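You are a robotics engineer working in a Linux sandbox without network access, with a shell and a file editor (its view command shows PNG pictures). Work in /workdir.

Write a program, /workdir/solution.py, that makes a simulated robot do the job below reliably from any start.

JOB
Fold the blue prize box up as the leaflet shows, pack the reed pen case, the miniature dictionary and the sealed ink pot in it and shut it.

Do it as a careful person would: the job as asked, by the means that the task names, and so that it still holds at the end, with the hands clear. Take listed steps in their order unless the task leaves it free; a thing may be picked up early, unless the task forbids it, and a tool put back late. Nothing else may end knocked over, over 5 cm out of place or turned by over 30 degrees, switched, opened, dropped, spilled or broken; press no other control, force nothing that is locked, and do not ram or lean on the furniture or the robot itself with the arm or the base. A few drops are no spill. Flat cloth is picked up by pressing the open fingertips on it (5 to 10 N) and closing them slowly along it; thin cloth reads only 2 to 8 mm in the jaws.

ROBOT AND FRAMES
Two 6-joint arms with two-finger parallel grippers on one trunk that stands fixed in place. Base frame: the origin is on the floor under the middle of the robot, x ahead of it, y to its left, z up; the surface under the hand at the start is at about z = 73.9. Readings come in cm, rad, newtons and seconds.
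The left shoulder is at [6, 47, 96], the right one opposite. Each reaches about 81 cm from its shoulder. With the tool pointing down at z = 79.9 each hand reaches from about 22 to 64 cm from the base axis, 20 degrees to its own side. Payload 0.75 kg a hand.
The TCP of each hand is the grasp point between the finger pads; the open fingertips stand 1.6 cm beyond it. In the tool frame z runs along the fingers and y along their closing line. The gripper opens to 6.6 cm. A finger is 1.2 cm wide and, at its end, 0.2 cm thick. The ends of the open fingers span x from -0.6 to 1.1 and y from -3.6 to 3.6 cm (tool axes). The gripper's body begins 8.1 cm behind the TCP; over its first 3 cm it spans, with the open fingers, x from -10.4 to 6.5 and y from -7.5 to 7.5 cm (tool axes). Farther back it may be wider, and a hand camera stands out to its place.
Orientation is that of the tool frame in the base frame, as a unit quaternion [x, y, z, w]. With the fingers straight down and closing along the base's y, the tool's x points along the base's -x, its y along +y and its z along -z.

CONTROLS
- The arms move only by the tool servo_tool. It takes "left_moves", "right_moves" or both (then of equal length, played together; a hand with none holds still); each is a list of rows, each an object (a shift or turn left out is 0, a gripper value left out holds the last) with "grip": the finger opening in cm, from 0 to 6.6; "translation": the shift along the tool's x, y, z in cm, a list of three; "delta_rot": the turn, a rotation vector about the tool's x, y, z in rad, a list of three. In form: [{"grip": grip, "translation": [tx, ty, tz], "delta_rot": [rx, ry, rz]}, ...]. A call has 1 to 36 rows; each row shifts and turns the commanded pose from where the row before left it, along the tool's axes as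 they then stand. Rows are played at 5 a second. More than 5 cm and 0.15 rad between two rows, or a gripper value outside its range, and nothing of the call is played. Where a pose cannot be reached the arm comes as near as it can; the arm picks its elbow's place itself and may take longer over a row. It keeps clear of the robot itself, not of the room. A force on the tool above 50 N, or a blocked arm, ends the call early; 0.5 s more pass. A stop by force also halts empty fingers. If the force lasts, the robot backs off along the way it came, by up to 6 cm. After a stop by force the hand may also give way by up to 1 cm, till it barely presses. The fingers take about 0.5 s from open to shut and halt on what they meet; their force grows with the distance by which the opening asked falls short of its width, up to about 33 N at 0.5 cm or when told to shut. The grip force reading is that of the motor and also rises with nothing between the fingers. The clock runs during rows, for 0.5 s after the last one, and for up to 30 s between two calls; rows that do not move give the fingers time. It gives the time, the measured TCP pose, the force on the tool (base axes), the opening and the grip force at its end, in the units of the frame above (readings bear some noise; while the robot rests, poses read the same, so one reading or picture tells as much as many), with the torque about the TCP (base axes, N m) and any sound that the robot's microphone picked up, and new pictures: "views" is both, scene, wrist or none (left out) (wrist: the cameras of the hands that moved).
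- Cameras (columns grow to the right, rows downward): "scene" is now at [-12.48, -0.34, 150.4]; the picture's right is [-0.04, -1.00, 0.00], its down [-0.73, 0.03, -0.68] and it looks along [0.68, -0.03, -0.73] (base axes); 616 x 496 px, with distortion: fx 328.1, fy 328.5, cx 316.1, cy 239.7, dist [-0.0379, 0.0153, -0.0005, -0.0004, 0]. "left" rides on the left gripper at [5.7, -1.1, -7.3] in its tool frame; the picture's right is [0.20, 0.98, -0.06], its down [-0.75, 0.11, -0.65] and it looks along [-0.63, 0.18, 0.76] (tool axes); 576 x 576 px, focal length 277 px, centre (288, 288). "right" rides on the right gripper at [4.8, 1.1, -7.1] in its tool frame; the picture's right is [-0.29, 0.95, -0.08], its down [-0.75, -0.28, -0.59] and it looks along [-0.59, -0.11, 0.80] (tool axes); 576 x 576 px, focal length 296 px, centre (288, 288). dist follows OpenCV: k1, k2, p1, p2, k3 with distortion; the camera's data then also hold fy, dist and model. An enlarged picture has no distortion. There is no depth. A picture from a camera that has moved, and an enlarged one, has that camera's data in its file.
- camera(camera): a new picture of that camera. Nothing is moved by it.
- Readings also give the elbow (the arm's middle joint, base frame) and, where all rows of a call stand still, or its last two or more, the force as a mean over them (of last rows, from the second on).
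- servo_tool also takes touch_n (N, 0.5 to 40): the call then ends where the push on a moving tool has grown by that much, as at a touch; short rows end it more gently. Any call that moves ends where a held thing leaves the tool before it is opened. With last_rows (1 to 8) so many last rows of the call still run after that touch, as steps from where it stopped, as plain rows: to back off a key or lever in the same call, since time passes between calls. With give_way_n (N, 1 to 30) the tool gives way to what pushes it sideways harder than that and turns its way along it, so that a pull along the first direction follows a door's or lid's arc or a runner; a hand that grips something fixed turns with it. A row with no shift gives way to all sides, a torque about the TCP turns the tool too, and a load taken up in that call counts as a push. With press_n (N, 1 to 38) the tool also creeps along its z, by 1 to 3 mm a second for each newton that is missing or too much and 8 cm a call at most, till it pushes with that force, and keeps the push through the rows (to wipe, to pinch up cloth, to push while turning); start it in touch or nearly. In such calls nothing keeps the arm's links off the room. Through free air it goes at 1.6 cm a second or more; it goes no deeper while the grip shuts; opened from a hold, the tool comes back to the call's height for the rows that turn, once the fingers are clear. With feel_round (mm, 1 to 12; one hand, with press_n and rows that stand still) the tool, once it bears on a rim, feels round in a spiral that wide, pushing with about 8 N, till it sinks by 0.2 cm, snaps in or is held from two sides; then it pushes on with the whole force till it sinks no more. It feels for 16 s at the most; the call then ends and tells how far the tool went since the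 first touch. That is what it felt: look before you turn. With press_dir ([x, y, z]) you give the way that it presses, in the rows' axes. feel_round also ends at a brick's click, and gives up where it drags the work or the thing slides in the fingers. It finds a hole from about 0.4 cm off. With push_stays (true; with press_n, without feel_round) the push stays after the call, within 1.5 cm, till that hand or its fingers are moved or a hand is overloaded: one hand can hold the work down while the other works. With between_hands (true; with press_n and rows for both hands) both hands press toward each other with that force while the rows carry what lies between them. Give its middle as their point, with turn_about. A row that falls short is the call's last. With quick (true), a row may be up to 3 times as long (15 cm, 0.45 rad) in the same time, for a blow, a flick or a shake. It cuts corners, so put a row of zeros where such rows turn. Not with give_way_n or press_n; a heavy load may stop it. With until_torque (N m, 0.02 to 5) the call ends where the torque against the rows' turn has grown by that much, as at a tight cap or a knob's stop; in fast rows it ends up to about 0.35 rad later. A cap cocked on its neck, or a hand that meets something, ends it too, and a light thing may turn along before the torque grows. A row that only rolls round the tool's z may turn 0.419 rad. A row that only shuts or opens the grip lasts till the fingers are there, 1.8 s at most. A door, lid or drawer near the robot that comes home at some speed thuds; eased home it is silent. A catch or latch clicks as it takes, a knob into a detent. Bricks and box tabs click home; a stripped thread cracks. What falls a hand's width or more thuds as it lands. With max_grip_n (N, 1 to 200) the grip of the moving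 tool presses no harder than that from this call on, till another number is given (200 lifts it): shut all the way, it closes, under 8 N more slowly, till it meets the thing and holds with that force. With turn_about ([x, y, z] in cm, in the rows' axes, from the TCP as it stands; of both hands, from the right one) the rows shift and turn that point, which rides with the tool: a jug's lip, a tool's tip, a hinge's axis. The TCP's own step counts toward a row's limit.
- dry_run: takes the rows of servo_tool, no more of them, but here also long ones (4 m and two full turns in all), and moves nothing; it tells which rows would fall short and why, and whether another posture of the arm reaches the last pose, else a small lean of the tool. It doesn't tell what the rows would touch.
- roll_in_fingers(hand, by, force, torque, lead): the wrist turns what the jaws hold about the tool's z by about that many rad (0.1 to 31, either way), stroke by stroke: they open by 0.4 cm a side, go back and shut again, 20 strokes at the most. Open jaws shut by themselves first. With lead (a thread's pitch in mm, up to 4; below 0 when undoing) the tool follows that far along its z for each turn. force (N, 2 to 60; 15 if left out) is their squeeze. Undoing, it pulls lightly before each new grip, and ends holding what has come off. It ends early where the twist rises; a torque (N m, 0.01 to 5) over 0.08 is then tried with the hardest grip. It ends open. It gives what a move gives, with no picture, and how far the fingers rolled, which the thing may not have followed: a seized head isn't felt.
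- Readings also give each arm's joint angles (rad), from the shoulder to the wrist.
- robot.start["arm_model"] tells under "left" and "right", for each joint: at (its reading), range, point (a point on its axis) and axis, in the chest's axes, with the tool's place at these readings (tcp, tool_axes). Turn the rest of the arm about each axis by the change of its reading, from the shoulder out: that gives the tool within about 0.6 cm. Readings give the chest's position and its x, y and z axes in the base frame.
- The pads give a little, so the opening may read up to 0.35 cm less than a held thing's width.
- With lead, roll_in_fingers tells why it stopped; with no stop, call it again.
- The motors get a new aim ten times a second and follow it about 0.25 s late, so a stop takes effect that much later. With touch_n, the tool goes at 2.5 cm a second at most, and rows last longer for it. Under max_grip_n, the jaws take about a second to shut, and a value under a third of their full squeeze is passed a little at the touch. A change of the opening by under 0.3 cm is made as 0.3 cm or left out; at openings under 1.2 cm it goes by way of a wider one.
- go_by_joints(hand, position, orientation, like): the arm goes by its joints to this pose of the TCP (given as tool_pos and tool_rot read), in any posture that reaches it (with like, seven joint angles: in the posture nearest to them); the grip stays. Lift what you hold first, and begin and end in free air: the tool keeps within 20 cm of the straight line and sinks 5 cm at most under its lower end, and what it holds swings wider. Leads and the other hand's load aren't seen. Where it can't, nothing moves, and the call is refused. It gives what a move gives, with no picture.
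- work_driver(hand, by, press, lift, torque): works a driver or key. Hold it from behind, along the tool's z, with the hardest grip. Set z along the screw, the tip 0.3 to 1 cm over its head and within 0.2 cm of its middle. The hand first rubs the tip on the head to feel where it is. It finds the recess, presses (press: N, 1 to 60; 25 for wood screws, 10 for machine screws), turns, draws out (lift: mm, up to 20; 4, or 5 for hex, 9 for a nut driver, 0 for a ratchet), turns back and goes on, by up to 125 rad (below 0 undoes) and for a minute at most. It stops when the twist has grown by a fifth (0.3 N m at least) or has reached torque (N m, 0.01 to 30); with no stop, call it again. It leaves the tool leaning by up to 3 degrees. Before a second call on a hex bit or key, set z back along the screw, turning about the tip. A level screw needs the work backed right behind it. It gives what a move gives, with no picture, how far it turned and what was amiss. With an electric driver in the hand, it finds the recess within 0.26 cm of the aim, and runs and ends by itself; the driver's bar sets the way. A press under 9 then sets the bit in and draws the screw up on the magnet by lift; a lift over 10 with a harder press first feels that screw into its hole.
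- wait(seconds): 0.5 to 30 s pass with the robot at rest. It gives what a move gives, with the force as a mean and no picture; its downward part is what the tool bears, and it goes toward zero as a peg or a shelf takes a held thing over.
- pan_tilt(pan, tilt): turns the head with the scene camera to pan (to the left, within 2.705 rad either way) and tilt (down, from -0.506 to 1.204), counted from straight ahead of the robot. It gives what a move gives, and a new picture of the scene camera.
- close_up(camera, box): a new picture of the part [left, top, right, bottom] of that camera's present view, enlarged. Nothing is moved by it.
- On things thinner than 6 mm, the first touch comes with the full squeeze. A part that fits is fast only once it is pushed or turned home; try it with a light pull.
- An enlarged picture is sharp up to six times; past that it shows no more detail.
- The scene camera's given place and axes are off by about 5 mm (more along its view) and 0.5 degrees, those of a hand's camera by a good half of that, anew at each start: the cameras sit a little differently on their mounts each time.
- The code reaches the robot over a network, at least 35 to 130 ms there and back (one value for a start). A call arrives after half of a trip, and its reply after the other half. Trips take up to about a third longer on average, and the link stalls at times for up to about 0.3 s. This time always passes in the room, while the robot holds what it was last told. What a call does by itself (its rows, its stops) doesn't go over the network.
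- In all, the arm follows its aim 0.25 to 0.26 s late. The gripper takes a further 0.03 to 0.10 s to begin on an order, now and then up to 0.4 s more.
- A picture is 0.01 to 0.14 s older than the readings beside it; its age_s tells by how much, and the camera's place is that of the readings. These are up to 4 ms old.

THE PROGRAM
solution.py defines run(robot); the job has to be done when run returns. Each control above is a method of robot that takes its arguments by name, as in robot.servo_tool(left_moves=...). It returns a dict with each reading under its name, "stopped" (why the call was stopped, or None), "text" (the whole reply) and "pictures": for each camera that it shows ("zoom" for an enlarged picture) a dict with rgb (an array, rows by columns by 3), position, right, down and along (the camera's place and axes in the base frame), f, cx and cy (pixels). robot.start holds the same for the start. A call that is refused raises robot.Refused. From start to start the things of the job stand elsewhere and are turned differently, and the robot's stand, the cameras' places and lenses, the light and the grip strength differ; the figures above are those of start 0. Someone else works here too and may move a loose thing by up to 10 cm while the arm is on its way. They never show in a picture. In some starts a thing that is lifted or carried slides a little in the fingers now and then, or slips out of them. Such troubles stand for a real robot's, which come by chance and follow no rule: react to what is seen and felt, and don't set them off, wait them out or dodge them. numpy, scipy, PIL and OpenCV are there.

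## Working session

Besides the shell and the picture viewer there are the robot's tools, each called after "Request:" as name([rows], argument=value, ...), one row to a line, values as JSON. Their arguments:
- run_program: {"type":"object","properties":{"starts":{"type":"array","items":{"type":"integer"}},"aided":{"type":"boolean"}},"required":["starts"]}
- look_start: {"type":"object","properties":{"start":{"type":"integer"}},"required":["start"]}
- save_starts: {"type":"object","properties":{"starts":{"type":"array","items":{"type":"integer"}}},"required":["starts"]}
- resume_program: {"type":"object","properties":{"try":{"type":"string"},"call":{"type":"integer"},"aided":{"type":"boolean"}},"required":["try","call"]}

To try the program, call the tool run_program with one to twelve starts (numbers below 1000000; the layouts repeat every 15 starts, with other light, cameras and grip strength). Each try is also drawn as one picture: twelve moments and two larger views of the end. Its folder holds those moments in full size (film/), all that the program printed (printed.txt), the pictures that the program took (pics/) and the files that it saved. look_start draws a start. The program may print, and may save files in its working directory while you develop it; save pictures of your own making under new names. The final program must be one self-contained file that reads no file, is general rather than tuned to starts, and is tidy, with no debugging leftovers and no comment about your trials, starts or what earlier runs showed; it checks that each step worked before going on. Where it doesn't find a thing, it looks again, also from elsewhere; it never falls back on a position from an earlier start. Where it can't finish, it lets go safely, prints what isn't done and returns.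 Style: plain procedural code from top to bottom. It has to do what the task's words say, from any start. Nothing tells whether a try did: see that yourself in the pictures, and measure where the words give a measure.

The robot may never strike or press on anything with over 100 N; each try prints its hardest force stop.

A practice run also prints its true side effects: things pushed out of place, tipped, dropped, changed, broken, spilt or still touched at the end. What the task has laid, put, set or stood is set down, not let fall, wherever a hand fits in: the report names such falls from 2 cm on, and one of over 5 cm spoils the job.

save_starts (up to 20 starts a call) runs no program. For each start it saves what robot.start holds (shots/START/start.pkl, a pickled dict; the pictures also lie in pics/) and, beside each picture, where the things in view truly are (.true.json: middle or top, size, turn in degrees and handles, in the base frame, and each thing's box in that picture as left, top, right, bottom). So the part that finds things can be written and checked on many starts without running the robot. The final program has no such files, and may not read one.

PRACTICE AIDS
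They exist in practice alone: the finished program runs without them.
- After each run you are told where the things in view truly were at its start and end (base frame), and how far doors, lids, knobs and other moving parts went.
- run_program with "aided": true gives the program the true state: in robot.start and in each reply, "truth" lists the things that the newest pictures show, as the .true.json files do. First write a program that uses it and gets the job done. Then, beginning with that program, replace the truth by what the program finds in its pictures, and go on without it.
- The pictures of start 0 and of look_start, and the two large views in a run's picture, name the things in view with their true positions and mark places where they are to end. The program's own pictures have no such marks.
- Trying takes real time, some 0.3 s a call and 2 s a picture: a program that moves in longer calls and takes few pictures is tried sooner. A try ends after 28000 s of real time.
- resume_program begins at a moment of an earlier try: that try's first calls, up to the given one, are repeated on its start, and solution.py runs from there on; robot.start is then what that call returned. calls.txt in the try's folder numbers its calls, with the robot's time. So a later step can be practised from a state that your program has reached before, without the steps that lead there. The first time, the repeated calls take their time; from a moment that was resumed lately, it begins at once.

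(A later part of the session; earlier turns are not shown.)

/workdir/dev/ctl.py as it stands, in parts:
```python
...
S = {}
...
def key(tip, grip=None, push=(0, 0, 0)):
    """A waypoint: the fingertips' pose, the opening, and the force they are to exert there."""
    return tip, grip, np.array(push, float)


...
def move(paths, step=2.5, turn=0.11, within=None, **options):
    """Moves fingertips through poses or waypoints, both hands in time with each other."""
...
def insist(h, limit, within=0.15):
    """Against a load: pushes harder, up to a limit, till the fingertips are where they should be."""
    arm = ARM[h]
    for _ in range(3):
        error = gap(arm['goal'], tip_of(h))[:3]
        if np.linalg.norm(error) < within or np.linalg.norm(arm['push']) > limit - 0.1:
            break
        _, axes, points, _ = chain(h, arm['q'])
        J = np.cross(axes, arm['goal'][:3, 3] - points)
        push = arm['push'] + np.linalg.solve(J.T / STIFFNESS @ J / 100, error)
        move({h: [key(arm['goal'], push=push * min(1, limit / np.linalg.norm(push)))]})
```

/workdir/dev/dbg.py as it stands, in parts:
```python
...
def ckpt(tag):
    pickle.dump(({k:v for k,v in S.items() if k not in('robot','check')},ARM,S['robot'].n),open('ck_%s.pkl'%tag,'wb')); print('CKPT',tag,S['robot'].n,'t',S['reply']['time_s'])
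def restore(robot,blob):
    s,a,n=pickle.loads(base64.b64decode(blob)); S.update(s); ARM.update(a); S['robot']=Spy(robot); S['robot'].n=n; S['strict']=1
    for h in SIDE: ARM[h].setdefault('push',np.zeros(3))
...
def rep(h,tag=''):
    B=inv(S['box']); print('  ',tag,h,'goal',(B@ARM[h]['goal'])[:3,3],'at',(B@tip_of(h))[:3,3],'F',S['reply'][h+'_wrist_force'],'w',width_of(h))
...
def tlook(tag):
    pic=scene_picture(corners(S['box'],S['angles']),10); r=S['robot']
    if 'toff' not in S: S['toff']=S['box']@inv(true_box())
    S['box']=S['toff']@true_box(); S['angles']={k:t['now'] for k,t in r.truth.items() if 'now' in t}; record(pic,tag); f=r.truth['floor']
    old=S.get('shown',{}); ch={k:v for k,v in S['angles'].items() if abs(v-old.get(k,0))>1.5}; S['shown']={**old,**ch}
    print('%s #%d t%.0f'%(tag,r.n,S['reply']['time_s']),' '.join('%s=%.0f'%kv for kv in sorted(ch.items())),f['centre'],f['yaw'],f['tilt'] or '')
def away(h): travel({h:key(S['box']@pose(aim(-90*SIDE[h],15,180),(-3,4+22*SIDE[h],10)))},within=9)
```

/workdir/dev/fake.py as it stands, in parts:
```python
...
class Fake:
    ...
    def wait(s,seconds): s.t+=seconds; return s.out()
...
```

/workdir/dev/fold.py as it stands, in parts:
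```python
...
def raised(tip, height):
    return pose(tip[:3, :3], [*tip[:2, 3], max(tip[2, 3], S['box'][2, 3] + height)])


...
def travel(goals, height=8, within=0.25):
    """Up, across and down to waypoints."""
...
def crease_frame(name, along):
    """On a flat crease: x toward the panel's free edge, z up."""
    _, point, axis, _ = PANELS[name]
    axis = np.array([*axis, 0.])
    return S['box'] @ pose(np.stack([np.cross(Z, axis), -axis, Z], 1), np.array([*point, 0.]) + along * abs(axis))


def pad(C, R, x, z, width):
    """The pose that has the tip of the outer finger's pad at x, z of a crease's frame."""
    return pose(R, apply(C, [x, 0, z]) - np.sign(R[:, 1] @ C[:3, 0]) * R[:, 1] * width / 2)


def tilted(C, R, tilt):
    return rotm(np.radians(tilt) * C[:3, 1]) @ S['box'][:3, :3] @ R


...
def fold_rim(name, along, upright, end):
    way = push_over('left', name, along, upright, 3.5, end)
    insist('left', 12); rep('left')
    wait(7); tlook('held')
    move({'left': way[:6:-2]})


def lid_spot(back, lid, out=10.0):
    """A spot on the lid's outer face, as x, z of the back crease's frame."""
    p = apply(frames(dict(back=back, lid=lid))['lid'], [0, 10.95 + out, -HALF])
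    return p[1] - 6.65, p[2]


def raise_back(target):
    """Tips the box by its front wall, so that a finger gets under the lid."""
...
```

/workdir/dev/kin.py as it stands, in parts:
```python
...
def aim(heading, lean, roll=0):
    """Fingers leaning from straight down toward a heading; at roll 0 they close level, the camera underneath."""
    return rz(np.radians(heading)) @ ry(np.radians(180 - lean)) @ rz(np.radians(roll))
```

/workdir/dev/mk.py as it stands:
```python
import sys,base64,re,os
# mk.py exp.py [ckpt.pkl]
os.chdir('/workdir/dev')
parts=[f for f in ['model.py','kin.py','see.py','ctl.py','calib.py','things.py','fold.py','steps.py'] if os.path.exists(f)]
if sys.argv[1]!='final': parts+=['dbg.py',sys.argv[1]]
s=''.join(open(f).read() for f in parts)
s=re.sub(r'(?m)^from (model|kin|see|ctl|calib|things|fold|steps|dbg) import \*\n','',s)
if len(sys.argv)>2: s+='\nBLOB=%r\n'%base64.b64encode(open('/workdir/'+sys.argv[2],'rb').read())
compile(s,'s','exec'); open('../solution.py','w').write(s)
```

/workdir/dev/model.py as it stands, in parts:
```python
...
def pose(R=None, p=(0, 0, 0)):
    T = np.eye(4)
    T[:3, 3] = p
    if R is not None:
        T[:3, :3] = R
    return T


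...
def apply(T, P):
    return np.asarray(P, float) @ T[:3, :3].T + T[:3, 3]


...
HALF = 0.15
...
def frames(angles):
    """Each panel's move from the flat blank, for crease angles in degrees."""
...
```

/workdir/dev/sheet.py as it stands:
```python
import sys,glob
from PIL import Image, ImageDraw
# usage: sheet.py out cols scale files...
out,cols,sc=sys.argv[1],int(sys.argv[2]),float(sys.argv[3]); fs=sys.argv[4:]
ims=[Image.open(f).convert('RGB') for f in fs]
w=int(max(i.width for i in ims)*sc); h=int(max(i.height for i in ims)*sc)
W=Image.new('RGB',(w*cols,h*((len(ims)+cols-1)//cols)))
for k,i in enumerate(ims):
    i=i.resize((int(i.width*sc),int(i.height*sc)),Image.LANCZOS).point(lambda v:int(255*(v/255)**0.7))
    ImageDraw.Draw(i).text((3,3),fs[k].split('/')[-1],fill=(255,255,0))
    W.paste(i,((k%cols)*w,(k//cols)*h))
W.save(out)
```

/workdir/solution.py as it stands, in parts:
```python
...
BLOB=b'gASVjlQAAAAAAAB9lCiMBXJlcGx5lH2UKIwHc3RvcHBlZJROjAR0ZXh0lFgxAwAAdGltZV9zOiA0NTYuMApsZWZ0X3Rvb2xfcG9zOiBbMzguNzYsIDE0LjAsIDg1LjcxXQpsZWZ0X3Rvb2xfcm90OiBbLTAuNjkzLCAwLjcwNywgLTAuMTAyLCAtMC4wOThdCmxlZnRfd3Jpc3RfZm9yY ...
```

View /workdir/view/a.png

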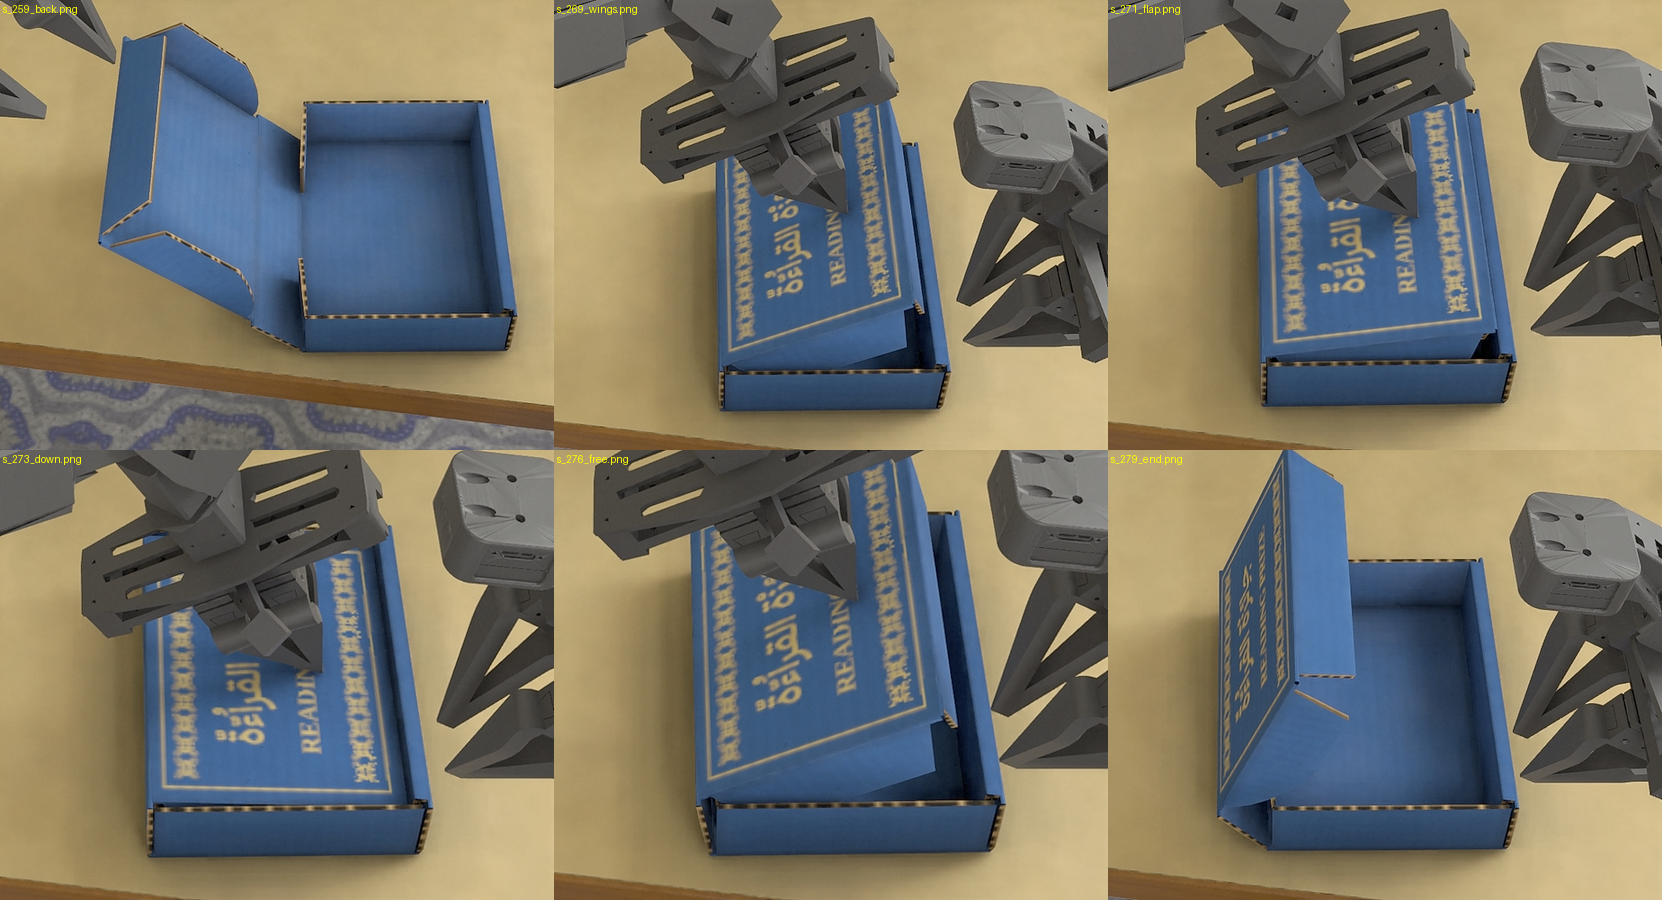

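```bash
cd /workdir && cat > dev/e13.py <<'EOF'
def spot_on(name, v, **angles):
    p = apply(frames(angles)[name], [0, v, -HALF])
    return p[1] - 6.65, p[2]

def shut2():
    C = crease_frame('back', 0)
    def side_grip(grip, back=0, force=0):
        return key(S['box'] @ pose(aim(90, 35, 0), (-8.7, -3, 3)) @ pose(None, -back * Z), grip, -force * Z)
    def at(back, lid, force=0):
        C = crease_frame('back', 0)
        width = np.interp(back + lid, [60, 120], [2, 6.6])
        R = tilted(C, aim(0, 0, 0), np.interp(back + lid, [50, 130, 160], [65, 35, 32]))
        return key(pad(C, R, *lid_spot(back, lid, 5.5), -width - 0.3), width, -force * Z)
    def tuck(lid, flap, off=0, force=0):
        C = crease_frame('back', 0)
        x, z = spot_on('flap', 23.25 + 1.6, back=90, lid=lid, flap=flap)
        return key(pose(S['box'][:3, :3] @ aim(90, 55, 90), apply(C, [x - 0.15 - off, 0, z])), 0, force * C[:3, 0])
    travel({'right': side_grip(2.5), 'left': key(pose(None, 9 * C[:3, 0]) @ at(38, 0)[0], 2)}, height=12)
    move({'right': [side_grip(0)] * 4 + [side_grip(0, 0, 8)]}, max_grip_n=15)
    move({'left': [at(38, 0), at(50, 3), at(60, 6), at(70, 10), at(80, 16), at(88, 26), at(90, 36), at(90, 44)]}, step=0.6); rep('left'); tlook('half')
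    move({'right': [side_grip(0)] * 3 + [side_grip(2.5)] * 3 + [side_grip(2.5, 8)]}, max_grip_n=200); tlook('let go')
    move({'left': [at(90, a, 3) for a in (55, 62, 69)]}, step=0.4); rep('left'); tlook('wings'); ckpt('j')
    travel({'right': tuck(69, 80, 2)})
    move({'right': [tuck(69, 80), tuck(69, 110, 0.3, 5)]}, step=0.3); rep('right'); tlook('pushed')
    move({'right': [tuck(79, 110, 0.3, 5)], 'left': [at(90, 79, 3)]}, step=0.3); rep('right'); tlook('in')
    move({'right': [tuck(79, 90, 2)]}, step=0.5); tlook('flap')
    move({'left': [at(90, 90, 4)]}, step=0.15); rep('left'); tlook('down'); ckpt('k')
    top = lambda z, f=0: key(S['box'] @ pose(aim(90, 45, 90), (0, -5.2, z)), 0, -f * Z)
    move({'right': [top(7.5), top(5.6)]}); move({'right': [top(4.6, 4)]}, step=0.15); rep('right'); tlook('pressed')
    wait(8)
    move({'left': [at(90, 90), raised(at(90, 90)[0], 22)]}, step=2); tlook('left off')
    move({'right': [top(5), top(12)]}, step=0.8); tlook('free')

def run(robot):
    restore(robot,BLOB)
    for name,along,up,end in (('far_wing',19.5,aim(-90,18,180),156),('near_wing',19.5,aim(-90,18,180),152),('flap',0,aim(-90,15,-90),135)):
        fold_rim(name,along,up,end); tlook('free')
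    away('right'); away('left'); tlook('rims'); ckpt('h')
    raise_back(pose(None,(40,-8,S['box'][2,3]))); away('right'); tlook('back'); ckpt('i')
    shut2(); away('right'); wait(10); tlook('end')
EOF
python3 dev/mk.py e13.py runs/037_start0/ck_g.pkl && python3 dev/fake.py | grep -B1 CHECK
```

```text
(no output)
```

Request:
resume_program(try="037_start0", call=208, aided=true)

```text
start 0: the program ran to its end; ended at 642 s after 85 calls; force stops 0; side effects: prize lid is still touched; picture: runs/041_start0/film.png
truly, at the start (base frame, cm): blue prize box middle [42.5, -12.3, 74.0], turned 2.0 degrees; reed pen case middle [42.8, 24.4, 75.0], turned -2.0 degrees; blue prize box inside top [42.5, -12.2, 74.2], turned 2.0 degrees; miniature dictionary middle [56.5, -37.8, 75.1], turned -62.0 degrees; sealed ink pot middle [36.2, -35.0, 75.5], turned -133.0 degrees; blue prize box inner wall middle [43.0, -26.1, 74.0], turned to 0.0 degrees (shut 90.0, open 0.0); blue prize box wall top middle [42.9, -23.6, 74.0], turned to -0.0 degrees (shut 90.0, open 0.0); blue prize box left front ear middle [32.0, -21.7, 74.0], turned to -0.0 degrees (shut 90.0, open 0.0); blue prize box front wall middle [42.8, -21.2, 74.0], turned to -0.0 degrees (shut 90.0, open 0.0); blue prize box left lid wing middle [32.1, 4.7, 74.0], turned to 0.0 degrees (shut 90.0, open 0.0); blue prize box lid middle [41.9, 4.8, 74.0], turned to -0.0 degrees (shut 90.0, open 0.0); blue prize box left back ear middle [31.4, -3.9, 74.0], turned to 0.0 degrees (shut 90.0, open 0.0); blue prize box back wall middle [42.2, -3.5, 74.0], turned to -0.0 degrees (shut 90.0, open 0.0); blue prize box left side middle [31.7, -12.7, 74.0], turned to 0.0 degrees (shut 90.0, open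 0.0); blue prize box lid flap middle [41.7, 12.6, 74.0], turned to 0.0 degrees (shut 90.0, open 0.0); blue prize box right front ear middle [53.6, -21.0, 74.0], turned to -0.0 degrees (shut 90.0, open 0.0)
truly, at the end (base frame, cm): blue prize box middle [34.6, -26.1, 74.1], turned -16.0 degrees; reed pen case middle [43.3, 16.8, 75.0], turned 9.0 degrees; miniature dictionary middle [56.5, -37.8, 75.1], turned -62.0 degrees; sealed ink pot middle [36.0, -36.3, 75.5], turned -123.0 degrees; blue prize box lid flap middle [33.0, -31.6, 84.0], turned to 20.3 degrees (shut 90.0, open 0.0); blue prize box lid middle [35.0, -24.6, 81.1], turned to 70.0 degrees (shut 90.0, open 0.0); blue prize box wall top middle [32.8, -32.3, 78.4], turned to 75.9 degrees (shut 90.0, open 0.0); blue prize box inner wall middle [32.9, -31.9, 76.4], turned to 102.8 degrees (shut 90.0, open 0.0); blue prize box right lid wing middle [42.7, -27.8, 79.8], turned to 88.5 degrees (shut 90.0, open 0.0); blue prize box front wall middle [32.7, -32.6, 76.2], turned to 89.5 degrees (shut 90.0, open 0.0); blue prize box left lid wing middle [26.8, -23.2, 79.8], turned to 87.3 degrees (shut 90.0, open 0.0); blue prize box back wall middle [36.5, -19.5, 76.3], turned to 83.5 degrees (shut 90.0, open 0.0); blue prize box left side middle [26.3, -23.7, 76.2], turned to 89.8 degrees (shut 90.0, open 0.0); blue prize box left back ear middle [30.4, -18.3, 76.3], turned to 89.1 degrees (shut 90.0, open 0.0); leaflet middle [78.5, -7.8, 87.1], turned -87.0 degrees
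truly, parts that move: blue prize box inner wall turns from 90 (shut) to 0 (open) degrees: 0 at the start, 0 to 103.5 on the way, 102.8 at the end; blue prize box wall top turns from 90 (shut) to 0 (open) degrees: -0 at the start, -0 to 77.3 on the way, 75.9 at the end; blue prize box left front ear turns from 90 (shut) to 0 (open) degrees: -0 at the start, -0 to 89.8 on the way, 89.6 at the end; blue prize box front wall turns from 90 (shut) to 0 (open) degrees: -0 at the start, -0 to 90.4 on the way, 89.5 at the end; blue prize box left lid wing turns from 90 (shut) to 0 (open) degrees: 0 at the start, 0 to 145.6 on the way, 87.3 at the end; blue prize box lid turns from 90 (shut) to 0 (open) degrees: -0 at the start, -0.1 to 88.2 on the way, 70 at the end; blue prize box left back ear turns from 90 (shut) to 0 (open) degrees: 0 at the start, 0 to 90.1 on the way, 89.1 at the end; blue prize box back wall turns from 90 (shut) to 0 (open) degrees: -0 at the start, -0.8 to 90.6 on the way, 83.5 at the end
    left goal [ 2.98 19.5   1.32] at [ 3.86 19.37  2.39] F [5.0, -0.2, 7.9] w 6.59
    left goal [ 2.98 19.5   1.32] at [ 2.82 19.49  1.32] F [1.4, -2.4, -0.8] w 6.59
held #218 t476 far_wing=156 [41.0, -12.7, 74.0] -1.0 
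free #220 t478 far_wing=89 [41.0, -12.7, 74.0] -1.0 
    left goal [-3.06 19.5   1.45] at [-3.15 19.13  1.73] F [-8.3, 4.8, 7.1] w 6.59
    left goal [-3.06 19.5   1.45] at [-3.09 19.41  1.54] F [-1.6, -6.6, 6.5] w 6.59
held #228 t496 near_wing=146 [41.1, -12.9, 74.0] -2.0 
free #230 t499 near_wing=86 [41.1, -12.9, 74.0] -2.0 
    left goal [ 0.   18.7   2.79] at [ 0.41 19.04  2.94] F [-4.5, 7.1, 5.9] w 6.59
    left goal [ 0.   18.7   2.79] at [ 0.1  18.72  2.64] F [-1.2, 8.7, 4.6] w 6.59
held #237 t517 flap=136 [41.0, -13.0, 74.0] -2.0 
free #239 t519 flap=80 [41.0, -13.0, 74.0] -2.0 
rims #242 t527  [40.5, -13.5, 74.0] -2.0 
CKPT h 242 t 527.0
tipped #246 t537 inner=104 top=77 [39.1, -8.4, 75.5] -1.0 9
under #254 t549 back=5 lid=4 [39.0, -8.6, 74.1] -1.0 
    left goal [ 0.2   2.33 16.31] at [ 0.33  2.66 16.12] F [-6.8, 8.7, 0.3] w 6.59
held #257 t563 back=90 lid=10 [39.0, -8.7, 74.0] -1.0 
back #262 t573 back=45 lid=0 [39.0, -8.7, 74.0] -1.0 
CKPT i 262 t 573.0
    left goal [0.   5.78 6.4 ] at [0.33 6.16 6.7 ] F [-4.5, 7.3, 4.0] w 6.59
half #268 t591 back=91 lid=37 near=90 near_be=90 [39.1, -8.8, 74.0] -2.0 
let go #270 t594  [39.1, -8.9, 74.0] -2.0 
    left goal [0.   4.49 4.58] at [-0.04  4.77  4.29] F [-5.8, 5.7, 4.4] w 6.59
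wings #272 t596 lid=71 [38.9, -8.7, 74.0] -2.0 
CKPT j 272 t 596.3
    right goal [ 0.   -5.46  7.11] at [-0.22 -5.27  7.33] F [-4.9, -6.4, 2.6] w 0.0
pushed #276 t604 lid=74 [38.9, -8.5, 74.0] -2.0 
    right goal [ 0.   -5.77  5.04] at [ 0.11 -5.43  5.6 ] F [-5.5, -8.9, 6.1] w 0.0
in #278 t606 flap=54 lid=82 [39.3, -8.0, 74.0] -1.0 
flap #280 t607 flap=53 [39.0, -8.2, 74.0] -1.0 
    left goal [0.   4.08 2.62] at [0.15 4.11 3.07] F [2.3, -0.4, 11.4] w 6.59
down #282 t610 flap=42 lid=84 [39.0, -8.3, 74.0] -1.0 
CKPT k 282 t 609.8
    right goal [-0.  -5.2  4.6] at [ 0.47 -5.19  5.03] F [2.3, 0.2, 11.0] w 0.0
pressed #285 t613 flap=9 lid=88 [39.0, -8.3, 74.0] -1.0 
left off #288 t625 flap=-2 [39.0, -8.3, 74.0] -1.0 
free #290 t628 back=79 flap=20 lid=63 [38.5, -11.6, 74.0] -1.0 
end #293 t642 back=84 lid=70 [34.6, -26.1, 74.1] -16.0
```

```bash
cd /workdir && python3 dev/sheet.py view/a.png 3 0.8 runs/041_start0/s_272_wings.png runs/041_start0/s_276_pushed.png runs/041_start0/s_278_in.png
```

```text
(no output)
```

View /workdir/view/a.png

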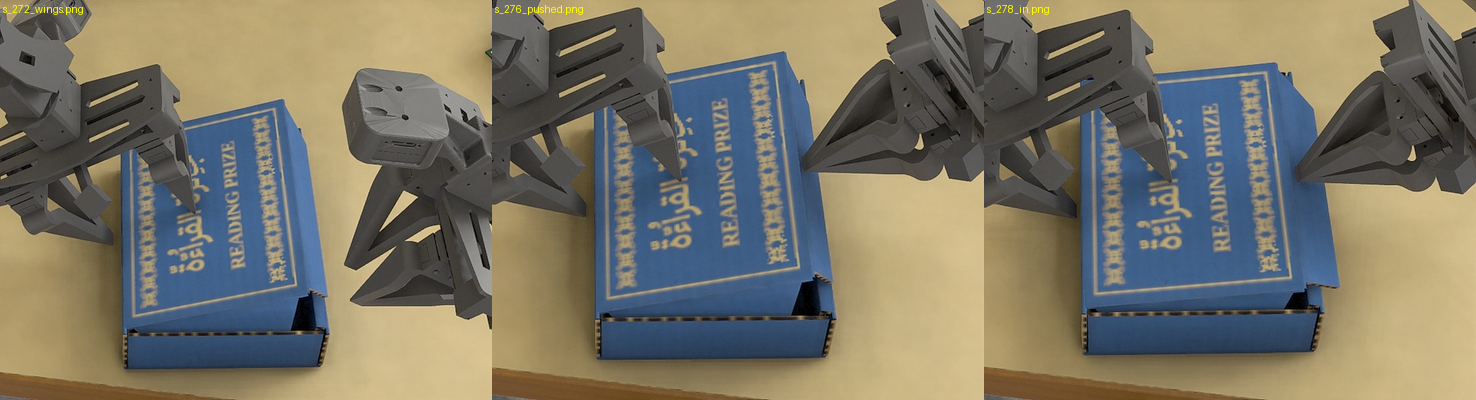

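```bash
cd /workdir && python3 - <<'EOF'
s=open('dev/e13.py').read()
a=s.index("    travel({'right': side_grip"); b=s.index("    move({'left': [at(90, 90, 4)]}")
s=s[:a]+'''    move({'left': [at(90, 63, 3)]}, step=0.2); rep('left'); tlook('wings')
    L = S['angles']['lid']
    travel({'right': tuck(L, 80, 2)}, within=0.15)
    move({'right': [tuck(L, 80), tuck(L, 95, 0, 2), tuck(L + 2, 112, -0.5, 4)]}, step=0.3); rep('right'); B = S['box']; tlook('pushed'); S['box'] = B
    move({'right': [tuck(77, 110, -0.5, 4)], 'left': [at(90, 77, 3)]}, step=0.3); rep('right'); tlook('in'); S['box'] = B
    move({'right': [tuck(76, 90, 2)]}, step=0.5); tlook('flap'); S['box'] = B; ckpt('j')
'''+s[b:]
s=s.replace('23.25 + 1.6','23.25 + 2.4')
s=s[:s.index('def run')]+'''def run(robot):
    restore(robot,BLOB)
    shut2(); wait(10); tlook('end')
'''
s=s.replace("move({'right': [top(5), top(12)]}, step=0.8)","move({'right': [top(5), top(9)]}, step=0.3)")
open('dev/e14.py','w').write(s)
EOF
python3 dev/mk.py e14.py runs/041_start0/ck_j.pkl && python3 dev/fake.py | grep -B1 CHECK
```

```text
(no output)
```

Request:
resume_program(try="041_start0", call=272, aided=true)

```text
start 0: the program ran to its end; ended at 643 s after 22 calls; force stops 0; side effects: none; picture: runs/042_start0/film.png
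truly, at the start (base frame, cm): blue prize box middle [42.5, -12.3, 74.0], turned 2.0 degrees; reed pen case middle [42.8, 24.4, 75.0], turned -2.0 degrees; blue prize box inside top [42.5, -12.2, 74.2], turned 2.0 degrees; miniature dictionary middle [56.5, -37.8, 75.1], turned -62.0 degrees; sealed ink pot middle [36.2, -35.0, 75.5], turned -133.0 degrees; blue prize box inner wall middle [43.0, -26.1, 74.0], turned to 0.0 degrees (shut 90.0, open 0.0); blue prize box wall top middle [42.9, -23.6, 74.0], turned to -0.0 degrees (shut 90.0, open 0.0); blue prize box left front ear middle [32.0, -21.7, 74.0], turned to -0.0 degrees (shut 90.0, open 0.0); blue prize box front wall middle [42.8, -21.2, 74.0], turned to -0.0 degrees (shut 90.0, open 0.0); blue prize box left lid wing middle [32.1, 4.7, 74.0], turned to 0.0 degrees (shut 90.0, open 0.0); blue prize box lid middle [41.9, 4.8, 74.0], turned to -0.0 degrees (shut 90.0, open 0.0); blue prize box left back ear middle [31.4, -3.9, 74.0], turned to 0.0 degrees (shut 90.0, open 0.0); blue prize box back wall middle [42.2, -3.5, 74.0], turned to -0.0 degrees (shut 90.0, open 0.0); blue prize box left side middle [31.7, -12.7, 74.0], turned to 0.0 degrees (shut 90.0, open 0.0); blue prize box lid flap middle [41.7, 12.6, 74.0], turned to 0.0 degrees (shut 90.0, open 0.0); blue prize box right front ear middle [53.6, -21.0, 74.0], turned to -0.0 degrees (shut 90.0, open 0.0)
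truly, at the end (base frame, cm): blue prize box middle [38.8, -8.1, 74.0], turned -2.0 degrees; reed pen case middle [43.3, 16.8, 75.0], turned 9.0 degrees; blue prize box inside top [38.9, -7.9, 74.2], turned -2.0 degrees; miniature dictionary middle [56.5, -37.8, 75.1], turned -62.0 degrees; sealed ink pot middle [36.2, -35.0, 75.5], turned -133.0 degrees; blue prize box wall top middle [38.6, -14.4, 78.4], turned to 75.9 degrees (shut 90.0, open 0.0); blue prize box inner wall middle [38.6, -14.0, 76.4], turned to 102.8 degrees (shut 90.0, open 0.0); blue prize box front wall middle [38.6, -14.7, 76.2], turned to 89.5 degrees (shut 90.0, open 0.0); blue prize box lid flap middle [39.0, -3.8, 89.0], turned to 80.7 degrees (shut 90.0, open 0.0); blue prize box left front ear middle [32.7, -14.2, 76.2], turned to 89.6 degrees (shut 90.0, open 0.0); blue prize box right side middle [47.5, -8.4, 76.2], turned to 89.4 degrees (shut 90.0, open 0.0); blue prize box left side middle [30.2, -7.7, 76.2], turned to 89.8 degrees (shut 90.0, open 0.0); blue prize box lid middle [39.1, -0.4, 83.3], turned to 54.9 degrees (shut 90.0, open 0.0); blue prize box right lid wing middle [47.3, -2.3, 83.1], turned to 88.5 degrees (shut 90.0, open 0.0); blue prize box left lid wing middle [30.8, -1.7, 83.1], turned to 86.4 degrees (shut 90.0, open 0.0); blue prize box right back ear middle [45.3, -1.9, 76.2], turned to 87.4 degrees (shut 90.0, open 0.0)
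truly, parts that move: blue prize box inner wall turns from 90 (shut) to 0 (open) degrees: 0 at the start, 0 to 103.5 on the way, 102.8 at the end; blue prize box wall top turns from 90 (shut) to 0 (open) degrees: -0 at the start, -0 to 77.3 on the way, 75.9 at the end; blue prize box left front ear turns from 90 (shut) to 0 (open) degrees: -0 at the start, -0 to 89.6 on the way, 89.6 at the end; blue prize box front wall turns from 90 (shut) to 0 (open) degrees: -0 at the start, -0 to 90.4 on the way, 89.5 at the end; blue prize box left lid wing turns from 90 (shut) to 0 (open) degrees: 0 at the start, 0 to 145.6 on the way, 86.4 at the end; blue prize box lid turns from 90 (shut) to 0 (open) degrees: -0 at the start, -0.1 to 92.7 on the way, 54.9 at the end; blue prize box left back ear turns from 90 (shut) to 0 (open) degrees: 0 at the start, 0 to 90.1 on the way, 86.6 at the end; blue prize box back wall turns from 90 (shut) to 0 (open) degrees: -0 at the start, -0.8 to 90.6 on the way, 88.2 at the end
    left goal [0.   4.72 5.07] at [-0.11  4.85  4.68] F [7.1, -7.7, -2.6] w 6.59
wings #274 t598 lid=67 [38.6, -8.6, 74.0] -2.0 
    right goal [ 0.   -4.58  6.39] at [ 0.28 -4.35  6.89] F [-5.2, -7.0, 3.2] w 0.0
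pushed #278 t606 flap=120 [38.7, -8.4, 74.0] -2.0 
    right goal [ 0.   -4.84  4.67] at [ 0.14 -4.63  4.81] F [-5.2, -4.2, 3.4] w 0.0
in #280 t608 lid=77 [38.8, -8.3, 74.0] -2.0 
flap #282 t610 flap=96 lid=80 [38.7, -8.3, 74.0] -2.0 
CKPT j 282 t 610.2
    left goal [0.   4.08 2.62] at [0.27 4.32 2.38] F [-0.5, 1.0, 5.5] w 6.59
down #284 t613 flap=88 lid=92 [38.7, -8.5, 74.0] -3.0 
CKPT k 284 t 612.9
    right goal [ 0.  -5.2  4.6] at [-0.11 -5.26  4.35] F [-1.2, -1.2, 6.4] w 0.0
pressed #287 t616  [38.7, -8.5, 74.0] -3.0 
left off #290 t628 back=88 [38.7, -8.5, 74.0] -3.0 
free #292 t632 flap=81 lid=55 near_be=87 [38.8, -8.1, 74.0] -2.0 
end #294 t643  [38.8, -8.1, 74.0] -2.0
```

```bash
cd /workdir && python3 - <<'EOF'
s=open('dev/e13.py').read()
a=s.index("    move({'left': [at(90, a, 3) for"); b=s.index("    move({'left': [at(90, 90, 4)]}")
s=s[:a]+'''    move({'left': [at(90, a, 2) for a in (55, 61)]}, step=0.4); rep('left'); tlook('wings'); ckpt('j')
    L, F = S['angles']['lid'], S['angles']['flap']
    travel({'right': tuck(L, F, 2)}, height=10, within=0.15)
    move({'right': [tuck(L, F), tuck(L, 80, 0, 2), tuck(L + 2, 106, 0, 4)]}, step=0.3); rep('right'); B = S['box']; tlook('pushed'); S['box'] = B
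    move({'right': [tuck(77, 106, 0, 4)], 'left': [at(90, 77, 2)]}, step=0.3); rep('right'); tlook('in'); S['box'] = B
    move({'right': [tuck(74, 90, 2)]}, step=0.5); tlook('flap'); S['box'] = B
'''+s[b:]
s=s.replace('23.25 + 1.6','23.25 + 2.4').replace("aim(-90,15,-90),135","aim(-90,15,-90),98")
s=s.replace("move({'right': [top(5), top(12)]}, step=0.8)","move({'right': [top(5), top(9)]}, step=0.3)").replace("shut2(); away('right');","shut2();")
open('dev/e14.py','w').write(s)
EOF
python3 dev/mk.py e14.py runs/037_start0/ck_g.pkl && python3 dev/fake.py | grep -B1 CHECK
```

```text
-- j 239
   CHECK 240 {'hands': -0.3}
   CHECK 241 {'hands': -1.9}
```

Request:
resume_program(try="037_start0", call=208, aided=true)

```text
start 0: the program ran to its end; ended at 642 s after 83 calls; force stops 0; side effects: prize flap is still touched; picture: runs/043_start0/film.png
truly, at the start (base frame, cm): blue prize box middle [42.5, -12.3, 74.0], turned 2.0 degrees; reed pen case middle [42.8, 24.4, 75.0], turned -2.0 degrees; blue prize box inside top [42.5, -12.2, 74.2], turned 2.0 degrees; miniature dictionary middle [56.5, -37.8, 75.1], turned -62.0 degrees; sealed ink pot middle [36.2, -35.0, 75.5], turned -133.0 degrees; blue prize box inner wall middle [43.0, -26.1, 74.0], turned to 0.0 degrees (shut 90.0, open 0.0); blue prize box wall top middle [42.9, -23.6, 74.0], turned to -0.0 degrees (shut 90.0, open 0.0); blue prize box left front ear middle [32.0, -21.7, 74.0], turned to -0.0 degrees (shut 90.0, open 0.0); blue prize box front wall middle [42.8, -21.2, 74.0], turned to -0.0 degrees (shut 90.0, open 0.0); blue prize box left lid wing middle [32.1, 4.7, 74.0], turned to 0.0 degrees (shut 90.0, open 0.0); blue prize box lid middle [41.9, 4.8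, 74.0], turned to -0.0 degrees (shut 90.0, open 0.0); blue prize box left back ear middle [31.4, -3.9, 74.0], turned to 0.0 degrees (shut 90.0, open 0.0); blue prize box back wall middle [42.2, -3.5, 74.0], turned to -0.0 degrees (shut 90.0, open 0.0); blue prize box left side middle [31.7, -12.7, 74.0], turned to 0.0 degrees (shut 90.0, open 0.0); blue prize box lid flap middle [41.7, 12.6, 74.0], turned to 0.0 degrees (shut 90.0, open 0.0); blue prize box right front ear middle [53.6, -21.0, 74.0], turned to -0.0 degrees (shut 90.0, open 0.0)
truly, at the end (base frame, cm): blue prize box middle [39.2, -10.2, 74.0], turned -3.0 degrees; reed pen case middle [43.3, 16.4, 75.0], turned 10.0 degrees; miniature dictionary middle [56.5, -37.8, 75.1], turned -62.0 degrees; sealed ink pot middle [36.2, -35.0, 75.5], turned -133.0 degrees; blue prize box lid flap middle [38.9, -16.0, 83.6], turned to -1.1 degrees (shut 90.0, open 0.0); blue prize box wall top middle [38.9, -16.5, 78.4], turned to 76.5 degrees (shut 90.0, open 0.0); blue prize box lid middle [39.3, -8.8, 80.6], turned to 73.6 degrees (shut 90.0, open 0.0); blue prize box inner wall middle [38.9, -16.1, 76.4], turned to 102.3 degrees (shut 90.0, open 0.0); blue prize box front wall middle [38.8, -16.8, 76.2], turned to 89.5 degrees (shut 90.0, open 0.0); blue prize box left front ear middle [32.9, -16.2, 76.2], turned to 89.6 degrees (shut 90.0, open 0.0); blue prize box right lid wing middle [47.5, -10.1, 79.2], turned to 86.7 degrees (shut 90.0, open 0.0); blue prize box left lid wing middle [31.0, -9.2, 79.2], turned to 87.2 degrees (shut 90.0, open 0.0); blue prize box right side middle [47.9, -10.6, 76.2], turned to 88.9 degrees (shut 90.0, open 0.0); blue prize box left side middle [30.5, -9.7, 76.2],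 turned to 89.4 degrees (shut 90.0, open 0.0); blue prize box back wall middle [39.6, -3.3, 76.2], turned to 84.3 degrees (shut 90.0, open 0.0); blue prize box left back ear middle [33.3, -3.5, 76.2], turned to 89.1 degrees (shut 90.0, open 0.0)
truly, parts that move: blue prize box inner wall turns from 90 (shut) to 0 (open) degrees: 0 at the start, 0 to 103.5 on the way, 102.3 at the end; blue prize box wall top turns from 90 (shut) to 0 (open) degrees: -0 at the start, -0 to 77.5 on the way, 76.5 at the end; blue prize box left front ear turns from 90 (shut) to 0 (open) degrees: -0 at the start, -0 to 89.8 on the way, 89.6 at the end; blue prize box front wall turns from 90 (shut) to 0 (open) degrees: -0 at the start, -0 to 90.4 on the way, 89.5 at the end; blue prize box left lid wing turns from 90 (shut) to 0 (open) degrees: 0 at the start, 0 to 147.4 on the way, 87.2 at the end; blue prize box lid turns from 90 (shut) to 0 (open) degrees: -0 at the start, -0 to 90.5 on the way, 73.6 at the end; blue prize box left back ear turns from 90 (shut) to 0 (open) degrees: 0 at the start, 0 to 90.1 on the way, 89.1 at the end; blue prize box back wall turns from 90 (shut) to 0 (open) degrees: -0 at the start, -0.4 to 90.6 on the way, 84.3 at the end
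    left goal [ 2.98 19.5   1.32] at [ 3.83 19.36  2.35] F [5.1, -0.4, 8.5] w 6.59
    left goal [ 2.98 19.5   1.32] at [ 2.9  19.4   1.44] F [-0.8, -0.7, -0.8] w 6.59
held #218 t476 far_wing=152 [41.0, -12.7, 74.0] -1.0 
free #220 t478 far_wing=86 [41.0, -12.7, 74.0] -1.0 
    left goal [-3.06 19.5   1.45] at [-3.23 19.06  1.88] F [-7.5, 4.3, 8.6] w 6.59
    left goal [-3.06 19.5   1.45] at [-3.04 19.43  1.46] F [-0.4, -8.3, 6.4] w 6.59
held #228 t497 near_wing=147 [41.1, -13.0, 74.0] -2.0 
free #230 t499 near_wing=87 [41.1, -13.0, 74.0] -2.0 
    left goal [ 0.   19.99  3.33] at [ 0.5  20.88  3.19] F [-8.1, 12.2, 5.0] w 6.59
    left goal [ 0.   19.99  3.33] at [ 0.04 19.96  3.4 ] F [6.5, 2.5, 3.7] w 6.59
held #237 t517 flap=99 [41.0, -13.0, 74.0] -2.0 
free #239 t519 flap=58 [41.0, -13.0, 74.0] -2.0 
rims #242 t527  [40.5, -13.5, 74.0] -2.0 
CKPT h 242 t 527.0
tipped #248 t538 inner=104 top=77 [39.1, -8.1, 75.1] -1.0 9
under #254 t549 back=6 lid=4 [39.2, -8.3, 74.1] -1.0 1
    left goal [ 0.    2.03 16.31] at [ 0.12  2.35 16.15] F [-7.0, 9.0, 0.3] w 6.59
held #257 t563 back=91 lid=11 [39.2, -8.3, 74.1] -1.0 1
back #262 t573 back=46 lid=1 [39.2, -8.4, 74.0] -1.0 
CKPT i 262 t 573.0
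    left goal [-0.    5.78  6.4 ] at [0.34 6.25 6.55] F [-4.5, 7.7, 4.2] w 6.59
half #267 t590 back=91 lid=38 near_be=90 [39.3, -8.4, 74.0] -1.0 
let go #269 t593  [39.2, -8.6, 74.0] -2.0 
    left goal [0.   4.81 5.22] at [0.14 4.97 5.21] F [-5.7, 5.6, 4.2] w 6.59
wings #271 t595 lid=58 [39.2, -8.7, 74.0] -2.0 
CKPT j 271 t 595.1
    right goal [ 0.  -4.9  8.1] at [ 0.05 -4.92  8.27] F [-5.4, -8.2, 2.4] w 0.0
pushed #275 t604 flap=93 lid=63 [39.1, -8.4, 74.0] -2.0 
    right goal [ 0.   -5.51  4.66] at [ 0.83 -5.07  6.66] F [-10.2, -16.0, 23.0] w 0.0
in #277 t607 back=88 flap=79 lid=76 [40.0, -8.2, 74.0] -2.0 
flap #279 t609 back=91 flap=58 lid=81 [39.0, -8.4, 74.0] -3.0 
    left goal [0.   4.08 2.62] at [0.19 3.97 2.98] F [-6.6, 8.5, 11.3] w 6.59
down #281 t612 flap=36 lid=85 [39.2, -8.9, 74.0] -3.0 
CKPT k 281 t 611.7
    right goal [ 0.  -5.2  4.6] at [-0.16 -5.1   4.77] F [-5.7, -5.7, 13.8] w 0.0
pressed #284 t615 flap=-22 lid=90 [39.2, -8.9, 74.0] -3.0 
left off #287 t627 back=88 [39.2, -8.9, 74.0] -3.0 
free #289 t631 back=84 flap=-1 lid=74 [39.2, -10.2, 74.0] -3.0 
end #291 t642  [39.2, -10.2, 74.0] -3.0
```

```bash
cd /workdir && python3 dev/sheet.py view/a.png 3 0.8 runs/043_start0/s_271_wings.png runs/043_start0/s_275_pushed.png runs/043_start0/s_277_in.png
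```

```text
(no output)
```

View /workdir/view/a.png

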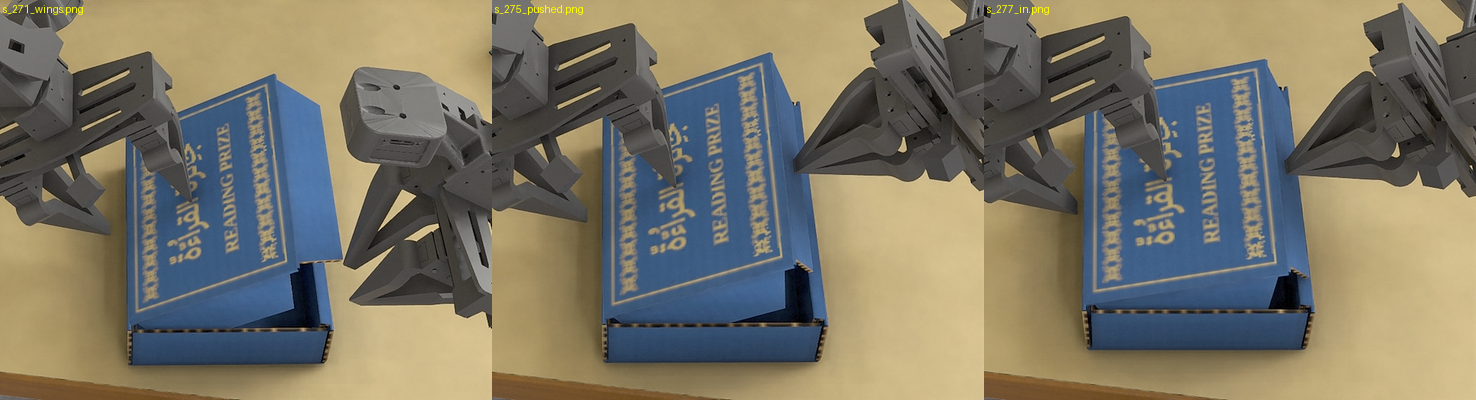

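```bash
cd /workdir && python3 - <<'EOF'
s=open('dev/e14.py').read()
a=s.index("    travel({'right': side_grip"); b=s.index("    L, F = S['angles']")
s=s[:a]+s[b:]
a=s.index("    move({'right': [tuck(77, 106"); b=s.index("    move({'right': [tuck(74, 90, 2)]}")
s=s[:a]+'''    off = 0
    for _ in range(3):
        if S['angles']['flap'] > 105: break
        off -= (108 - S['angles']['flap']) * 0.035
        move({'right': [tuck(L + 2, 106, off, 4)]}, step=0.2); rep('right'); tlook('pushed'); S['box'] = B
    move({'right': [tuck(75, 106, off, 4)], 'left': [at(90, 77, 2)]}, step=0.3); rep('right'); tlook('in'); S['box'] = B
'''+s[b:]
s=s[:s.index('def run')]+'''def run(robot):
    restore(robot,BLOB)
    shut2(); wait(25); tlook('end')
'''
open('dev/e15.py','w').write(s)
EOF
python3 dev/mk.py e15.py runs/043_start0/ck_j.pkl
```

```text
(no output)
```

Request:
resume_program(try="043_start0", call=271, aided=true)

```text
start 0: the program ran to its end; ended at 662 s after 26 calls; force stops 0; side effects: none; picture: runs/044_start0/film.png
truly, at the start (base frame, cm): blue prize box middle [42.5, -12.3, 74.0], turned 2.0 degrees; reed pen case middle [42.8, 24.4, 75.0], turned -2.0 degrees; blue prize box inside top [42.5, -12.2, 74.2], turned 2.0 degrees; miniature dictionary middle [56.5, -37.8, 75.1], turned -62.0 degrees; sealed ink pot middle [36.2, -35.0, 75.5], turned -133.0 degrees; blue prize box inner wall middle [43.0, -26.1, 74.0], turned to 0.0 degrees (shut 90.0, open 0.0); blue prize box wall top middle [42.9, -23.6, 74.0], turned to -0.0 degrees (shut 90.0, open 0.0); blue prize box left front ear middle [32.0, -21.7, 74.0], turned to -0.0 degrees (shut 90.0, open 0.0); blue prize box front wall middle [42.8, -21.2, 74.0], turned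 to -0.0 degrees (shut 90.0, open 0.0); blue prize box left lid wing middle [32.1, 4.7, 74.0], turned to 0.0 degrees (shut 90.0, open 0.0); blue prize box lid middle [41.9, 4.8, 74.0], turned to -0.0 degrees (shut 90.0, open 0.0); blue prize box left back ear middle [31.4, -3.9, 74.0], turned to 0.0 degrees (shut 90.0, open 0.0); blue prize box back wall middle [42.2, -3.5, 74.0], turned to -0.0 degrees (shut 90.0, open 0.0); blue prize box left side middle [31.7, -12.7, 74.0], turned to 0.0 degrees (shut 90.0, open 0.0); blue prize box lid flap middle [41.7, 12.6, 74.0], turned to 0.0 degrees (shut 90.0, open 0.0); blue prize box right front ear middle [53.6, -21.0, 74.0], turned to -0.0 degrees (shut 90.0, open 0.0)
truly, at the end (base frame, cm): blue prize box middle [39.0, -8.5, 74.0], turned -3.0 degrees; reed pen case middle [43.3, 16.4, 75.0], turned 10.0 degrees; blue prize box inside top [39.0, -8.3, 74.2], turned -3.0 degrees; miniature dictionary middle [56.5, -37.8, 75.1], turned -62.0 degrees; sealed ink pot middle [36.2, -35.0, 75.5], turned -133.0 degrees; blue prize box wall top middle [38.7, -14.9, 78.4], turned to 76.3 degrees (shut 90.0, open 0.0); blue prize box inner wall middle [38.8, -14.5, 76.4], turned to 102.5 degrees (shut 90.0, open 0.0); blue prize box front wall middle [38.7, -15.2, 76.2], turned to 89.5 degrees (shut 90.0, open 0.0); blue prize box lid flap middle [38.8, -14.0, 76.1], turned to 84.7 degrees (shut 90.0, open 0.0); blue prize box lid middle [39.1, -7.8, 78.1], turned to 94.9 degrees (shut 90.0, open 0.0); blue prize box left front ear middle [32.8, -14.6, 76.2], turned to 89.6 degrees (shut 90.0, open 0.0); blue prize box right lid wing middle [47.3, -8.4, 76.5], turned to 87.5 degrees (shut 90.0, open 0.0); blue prize box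 right side middle [47.7, -8.9, 76.2], turned to 89.5 degrees (shut 90.0, open 0.0); blue prize box left lid wing middle [30.8, -7.6, 76.5], turned to 87.5 degrees (shut 90.0, open 0.0); blue prize box left side middle [30.4, -8.1, 76.2], turned to 89.5 degrees (shut 90.0, open 0.0); blue prize box back wall middle [39.3, -1.7, 76.2], turned to 87.2 degrees (shut 90.0, open 0.0)
truly, parts that move: blue prize box inner wall turns from 90 (shut) to 0 (open) degrees: 0 at the start, 0 to 103.5 on the way, 102.5 at the end; blue prize box wall top turns from 90 (shut) to 0 (open) degrees: -0 at the start, -0 to 77.5 on the way, 76.3 at the end; blue prize box left front ear turns from 90 (shut) to 0 (open) degrees: -0 at the start, -0 to 89.6 on the way, 89.6 at the end; blue prize box front wall turns from 90 (shut) to 0 (open) degrees: -0 at the start, -0 to 90.4 on the way, 89.5 at the end; blue prize box left lid wing turns from 90 (shut) to 0 (open) degrees: 0 at the start, 0 to 147.4 on the way, 87.5 at the end; blue prize box lid turns from 90 (shut) to 0 (open) degrees: -0 at the start, -0 to 94.9 on the way, 94.9 at the end; blue prize box left back ear turns from 90 (shut) to 0 (open) degrees: 0 at the start, 0 to 90.1 on the way, 89.3 at the end; blue prize box back wall turns from 90 (shut) to 0 (open) degrees: -0 at the start, -0.4 to 90.6 on the way, 87.2 at the end
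    right goal [ 0.  -4.9  8.1] at [ 0.07 -4.96  8.29] F [-4.7, -8.8, 3.1] w 0.0
pushed #275 t603 flap=92 lid=63 [39.1, -8.5, 74.0] -2.0 
    right goal [-0.   -4.34  8.1 ] at [ 0.17 -4.45  8.27] F [-6.7, -10.3, 3.3] w 0.0
pushed #277 t605 flap=90 lid=66 [39.3, -8.0, 74.0] -2.0 
    right goal [ 0.  -3.7  8.1] at [ 0.29 -4.    8.17] F [-6.0, -11.8, 4.0] w 0.0
pushed #279 t606 flap=87 lid=68 [39.5, -7.5, 74.0] -2.0 
    right goal [ 0.   -2.96  8.1 ] at [ 0.49 -3.51  8.05] F [-5.8, -14.6, 3.7] w 0.0
pushed #281 t608 back=87 lid=72 [39.7, -7.2, 74.0] -2.0 
    right goal [ 0.   -3.55  5.08] at [-0.02 -3.48  5.06] F [1.3, -4.2, 2.2] w 0.0
in #283 t611 back=86 flap=125 lid=80 [39.8, -8.0, 74.0] -3.0 
flap #285 t614 flap=91 lid=84 [39.1, -8.3, 74.0] -3.0 
    left goal [0.   4.08 2.62] at [0.08 4.25 2.45] F [-1.2, 2.9, 6.4] w 6.59
down #287 t617 back=87 flap=85 lid=95 [39.1, -8.5, 74.0] -3.0 
CKPT k 287 t 617.0
    right goal [ 0.  -5.2  4.6] at [-0.13 -5.21  4.35] F [-1.2, -1.0, 7.4] w 0.0
pressed #290 t620  [39.1, -8.5, 74.0] -3.0 
left off #293 t632  [39.1, -8.5, 74.0] -3.0 
free #295 t636  [39.0, -8.5, 74.0] -3.0 
end #297 t662  [39.0, -8.5, 74.0] -3.0
```

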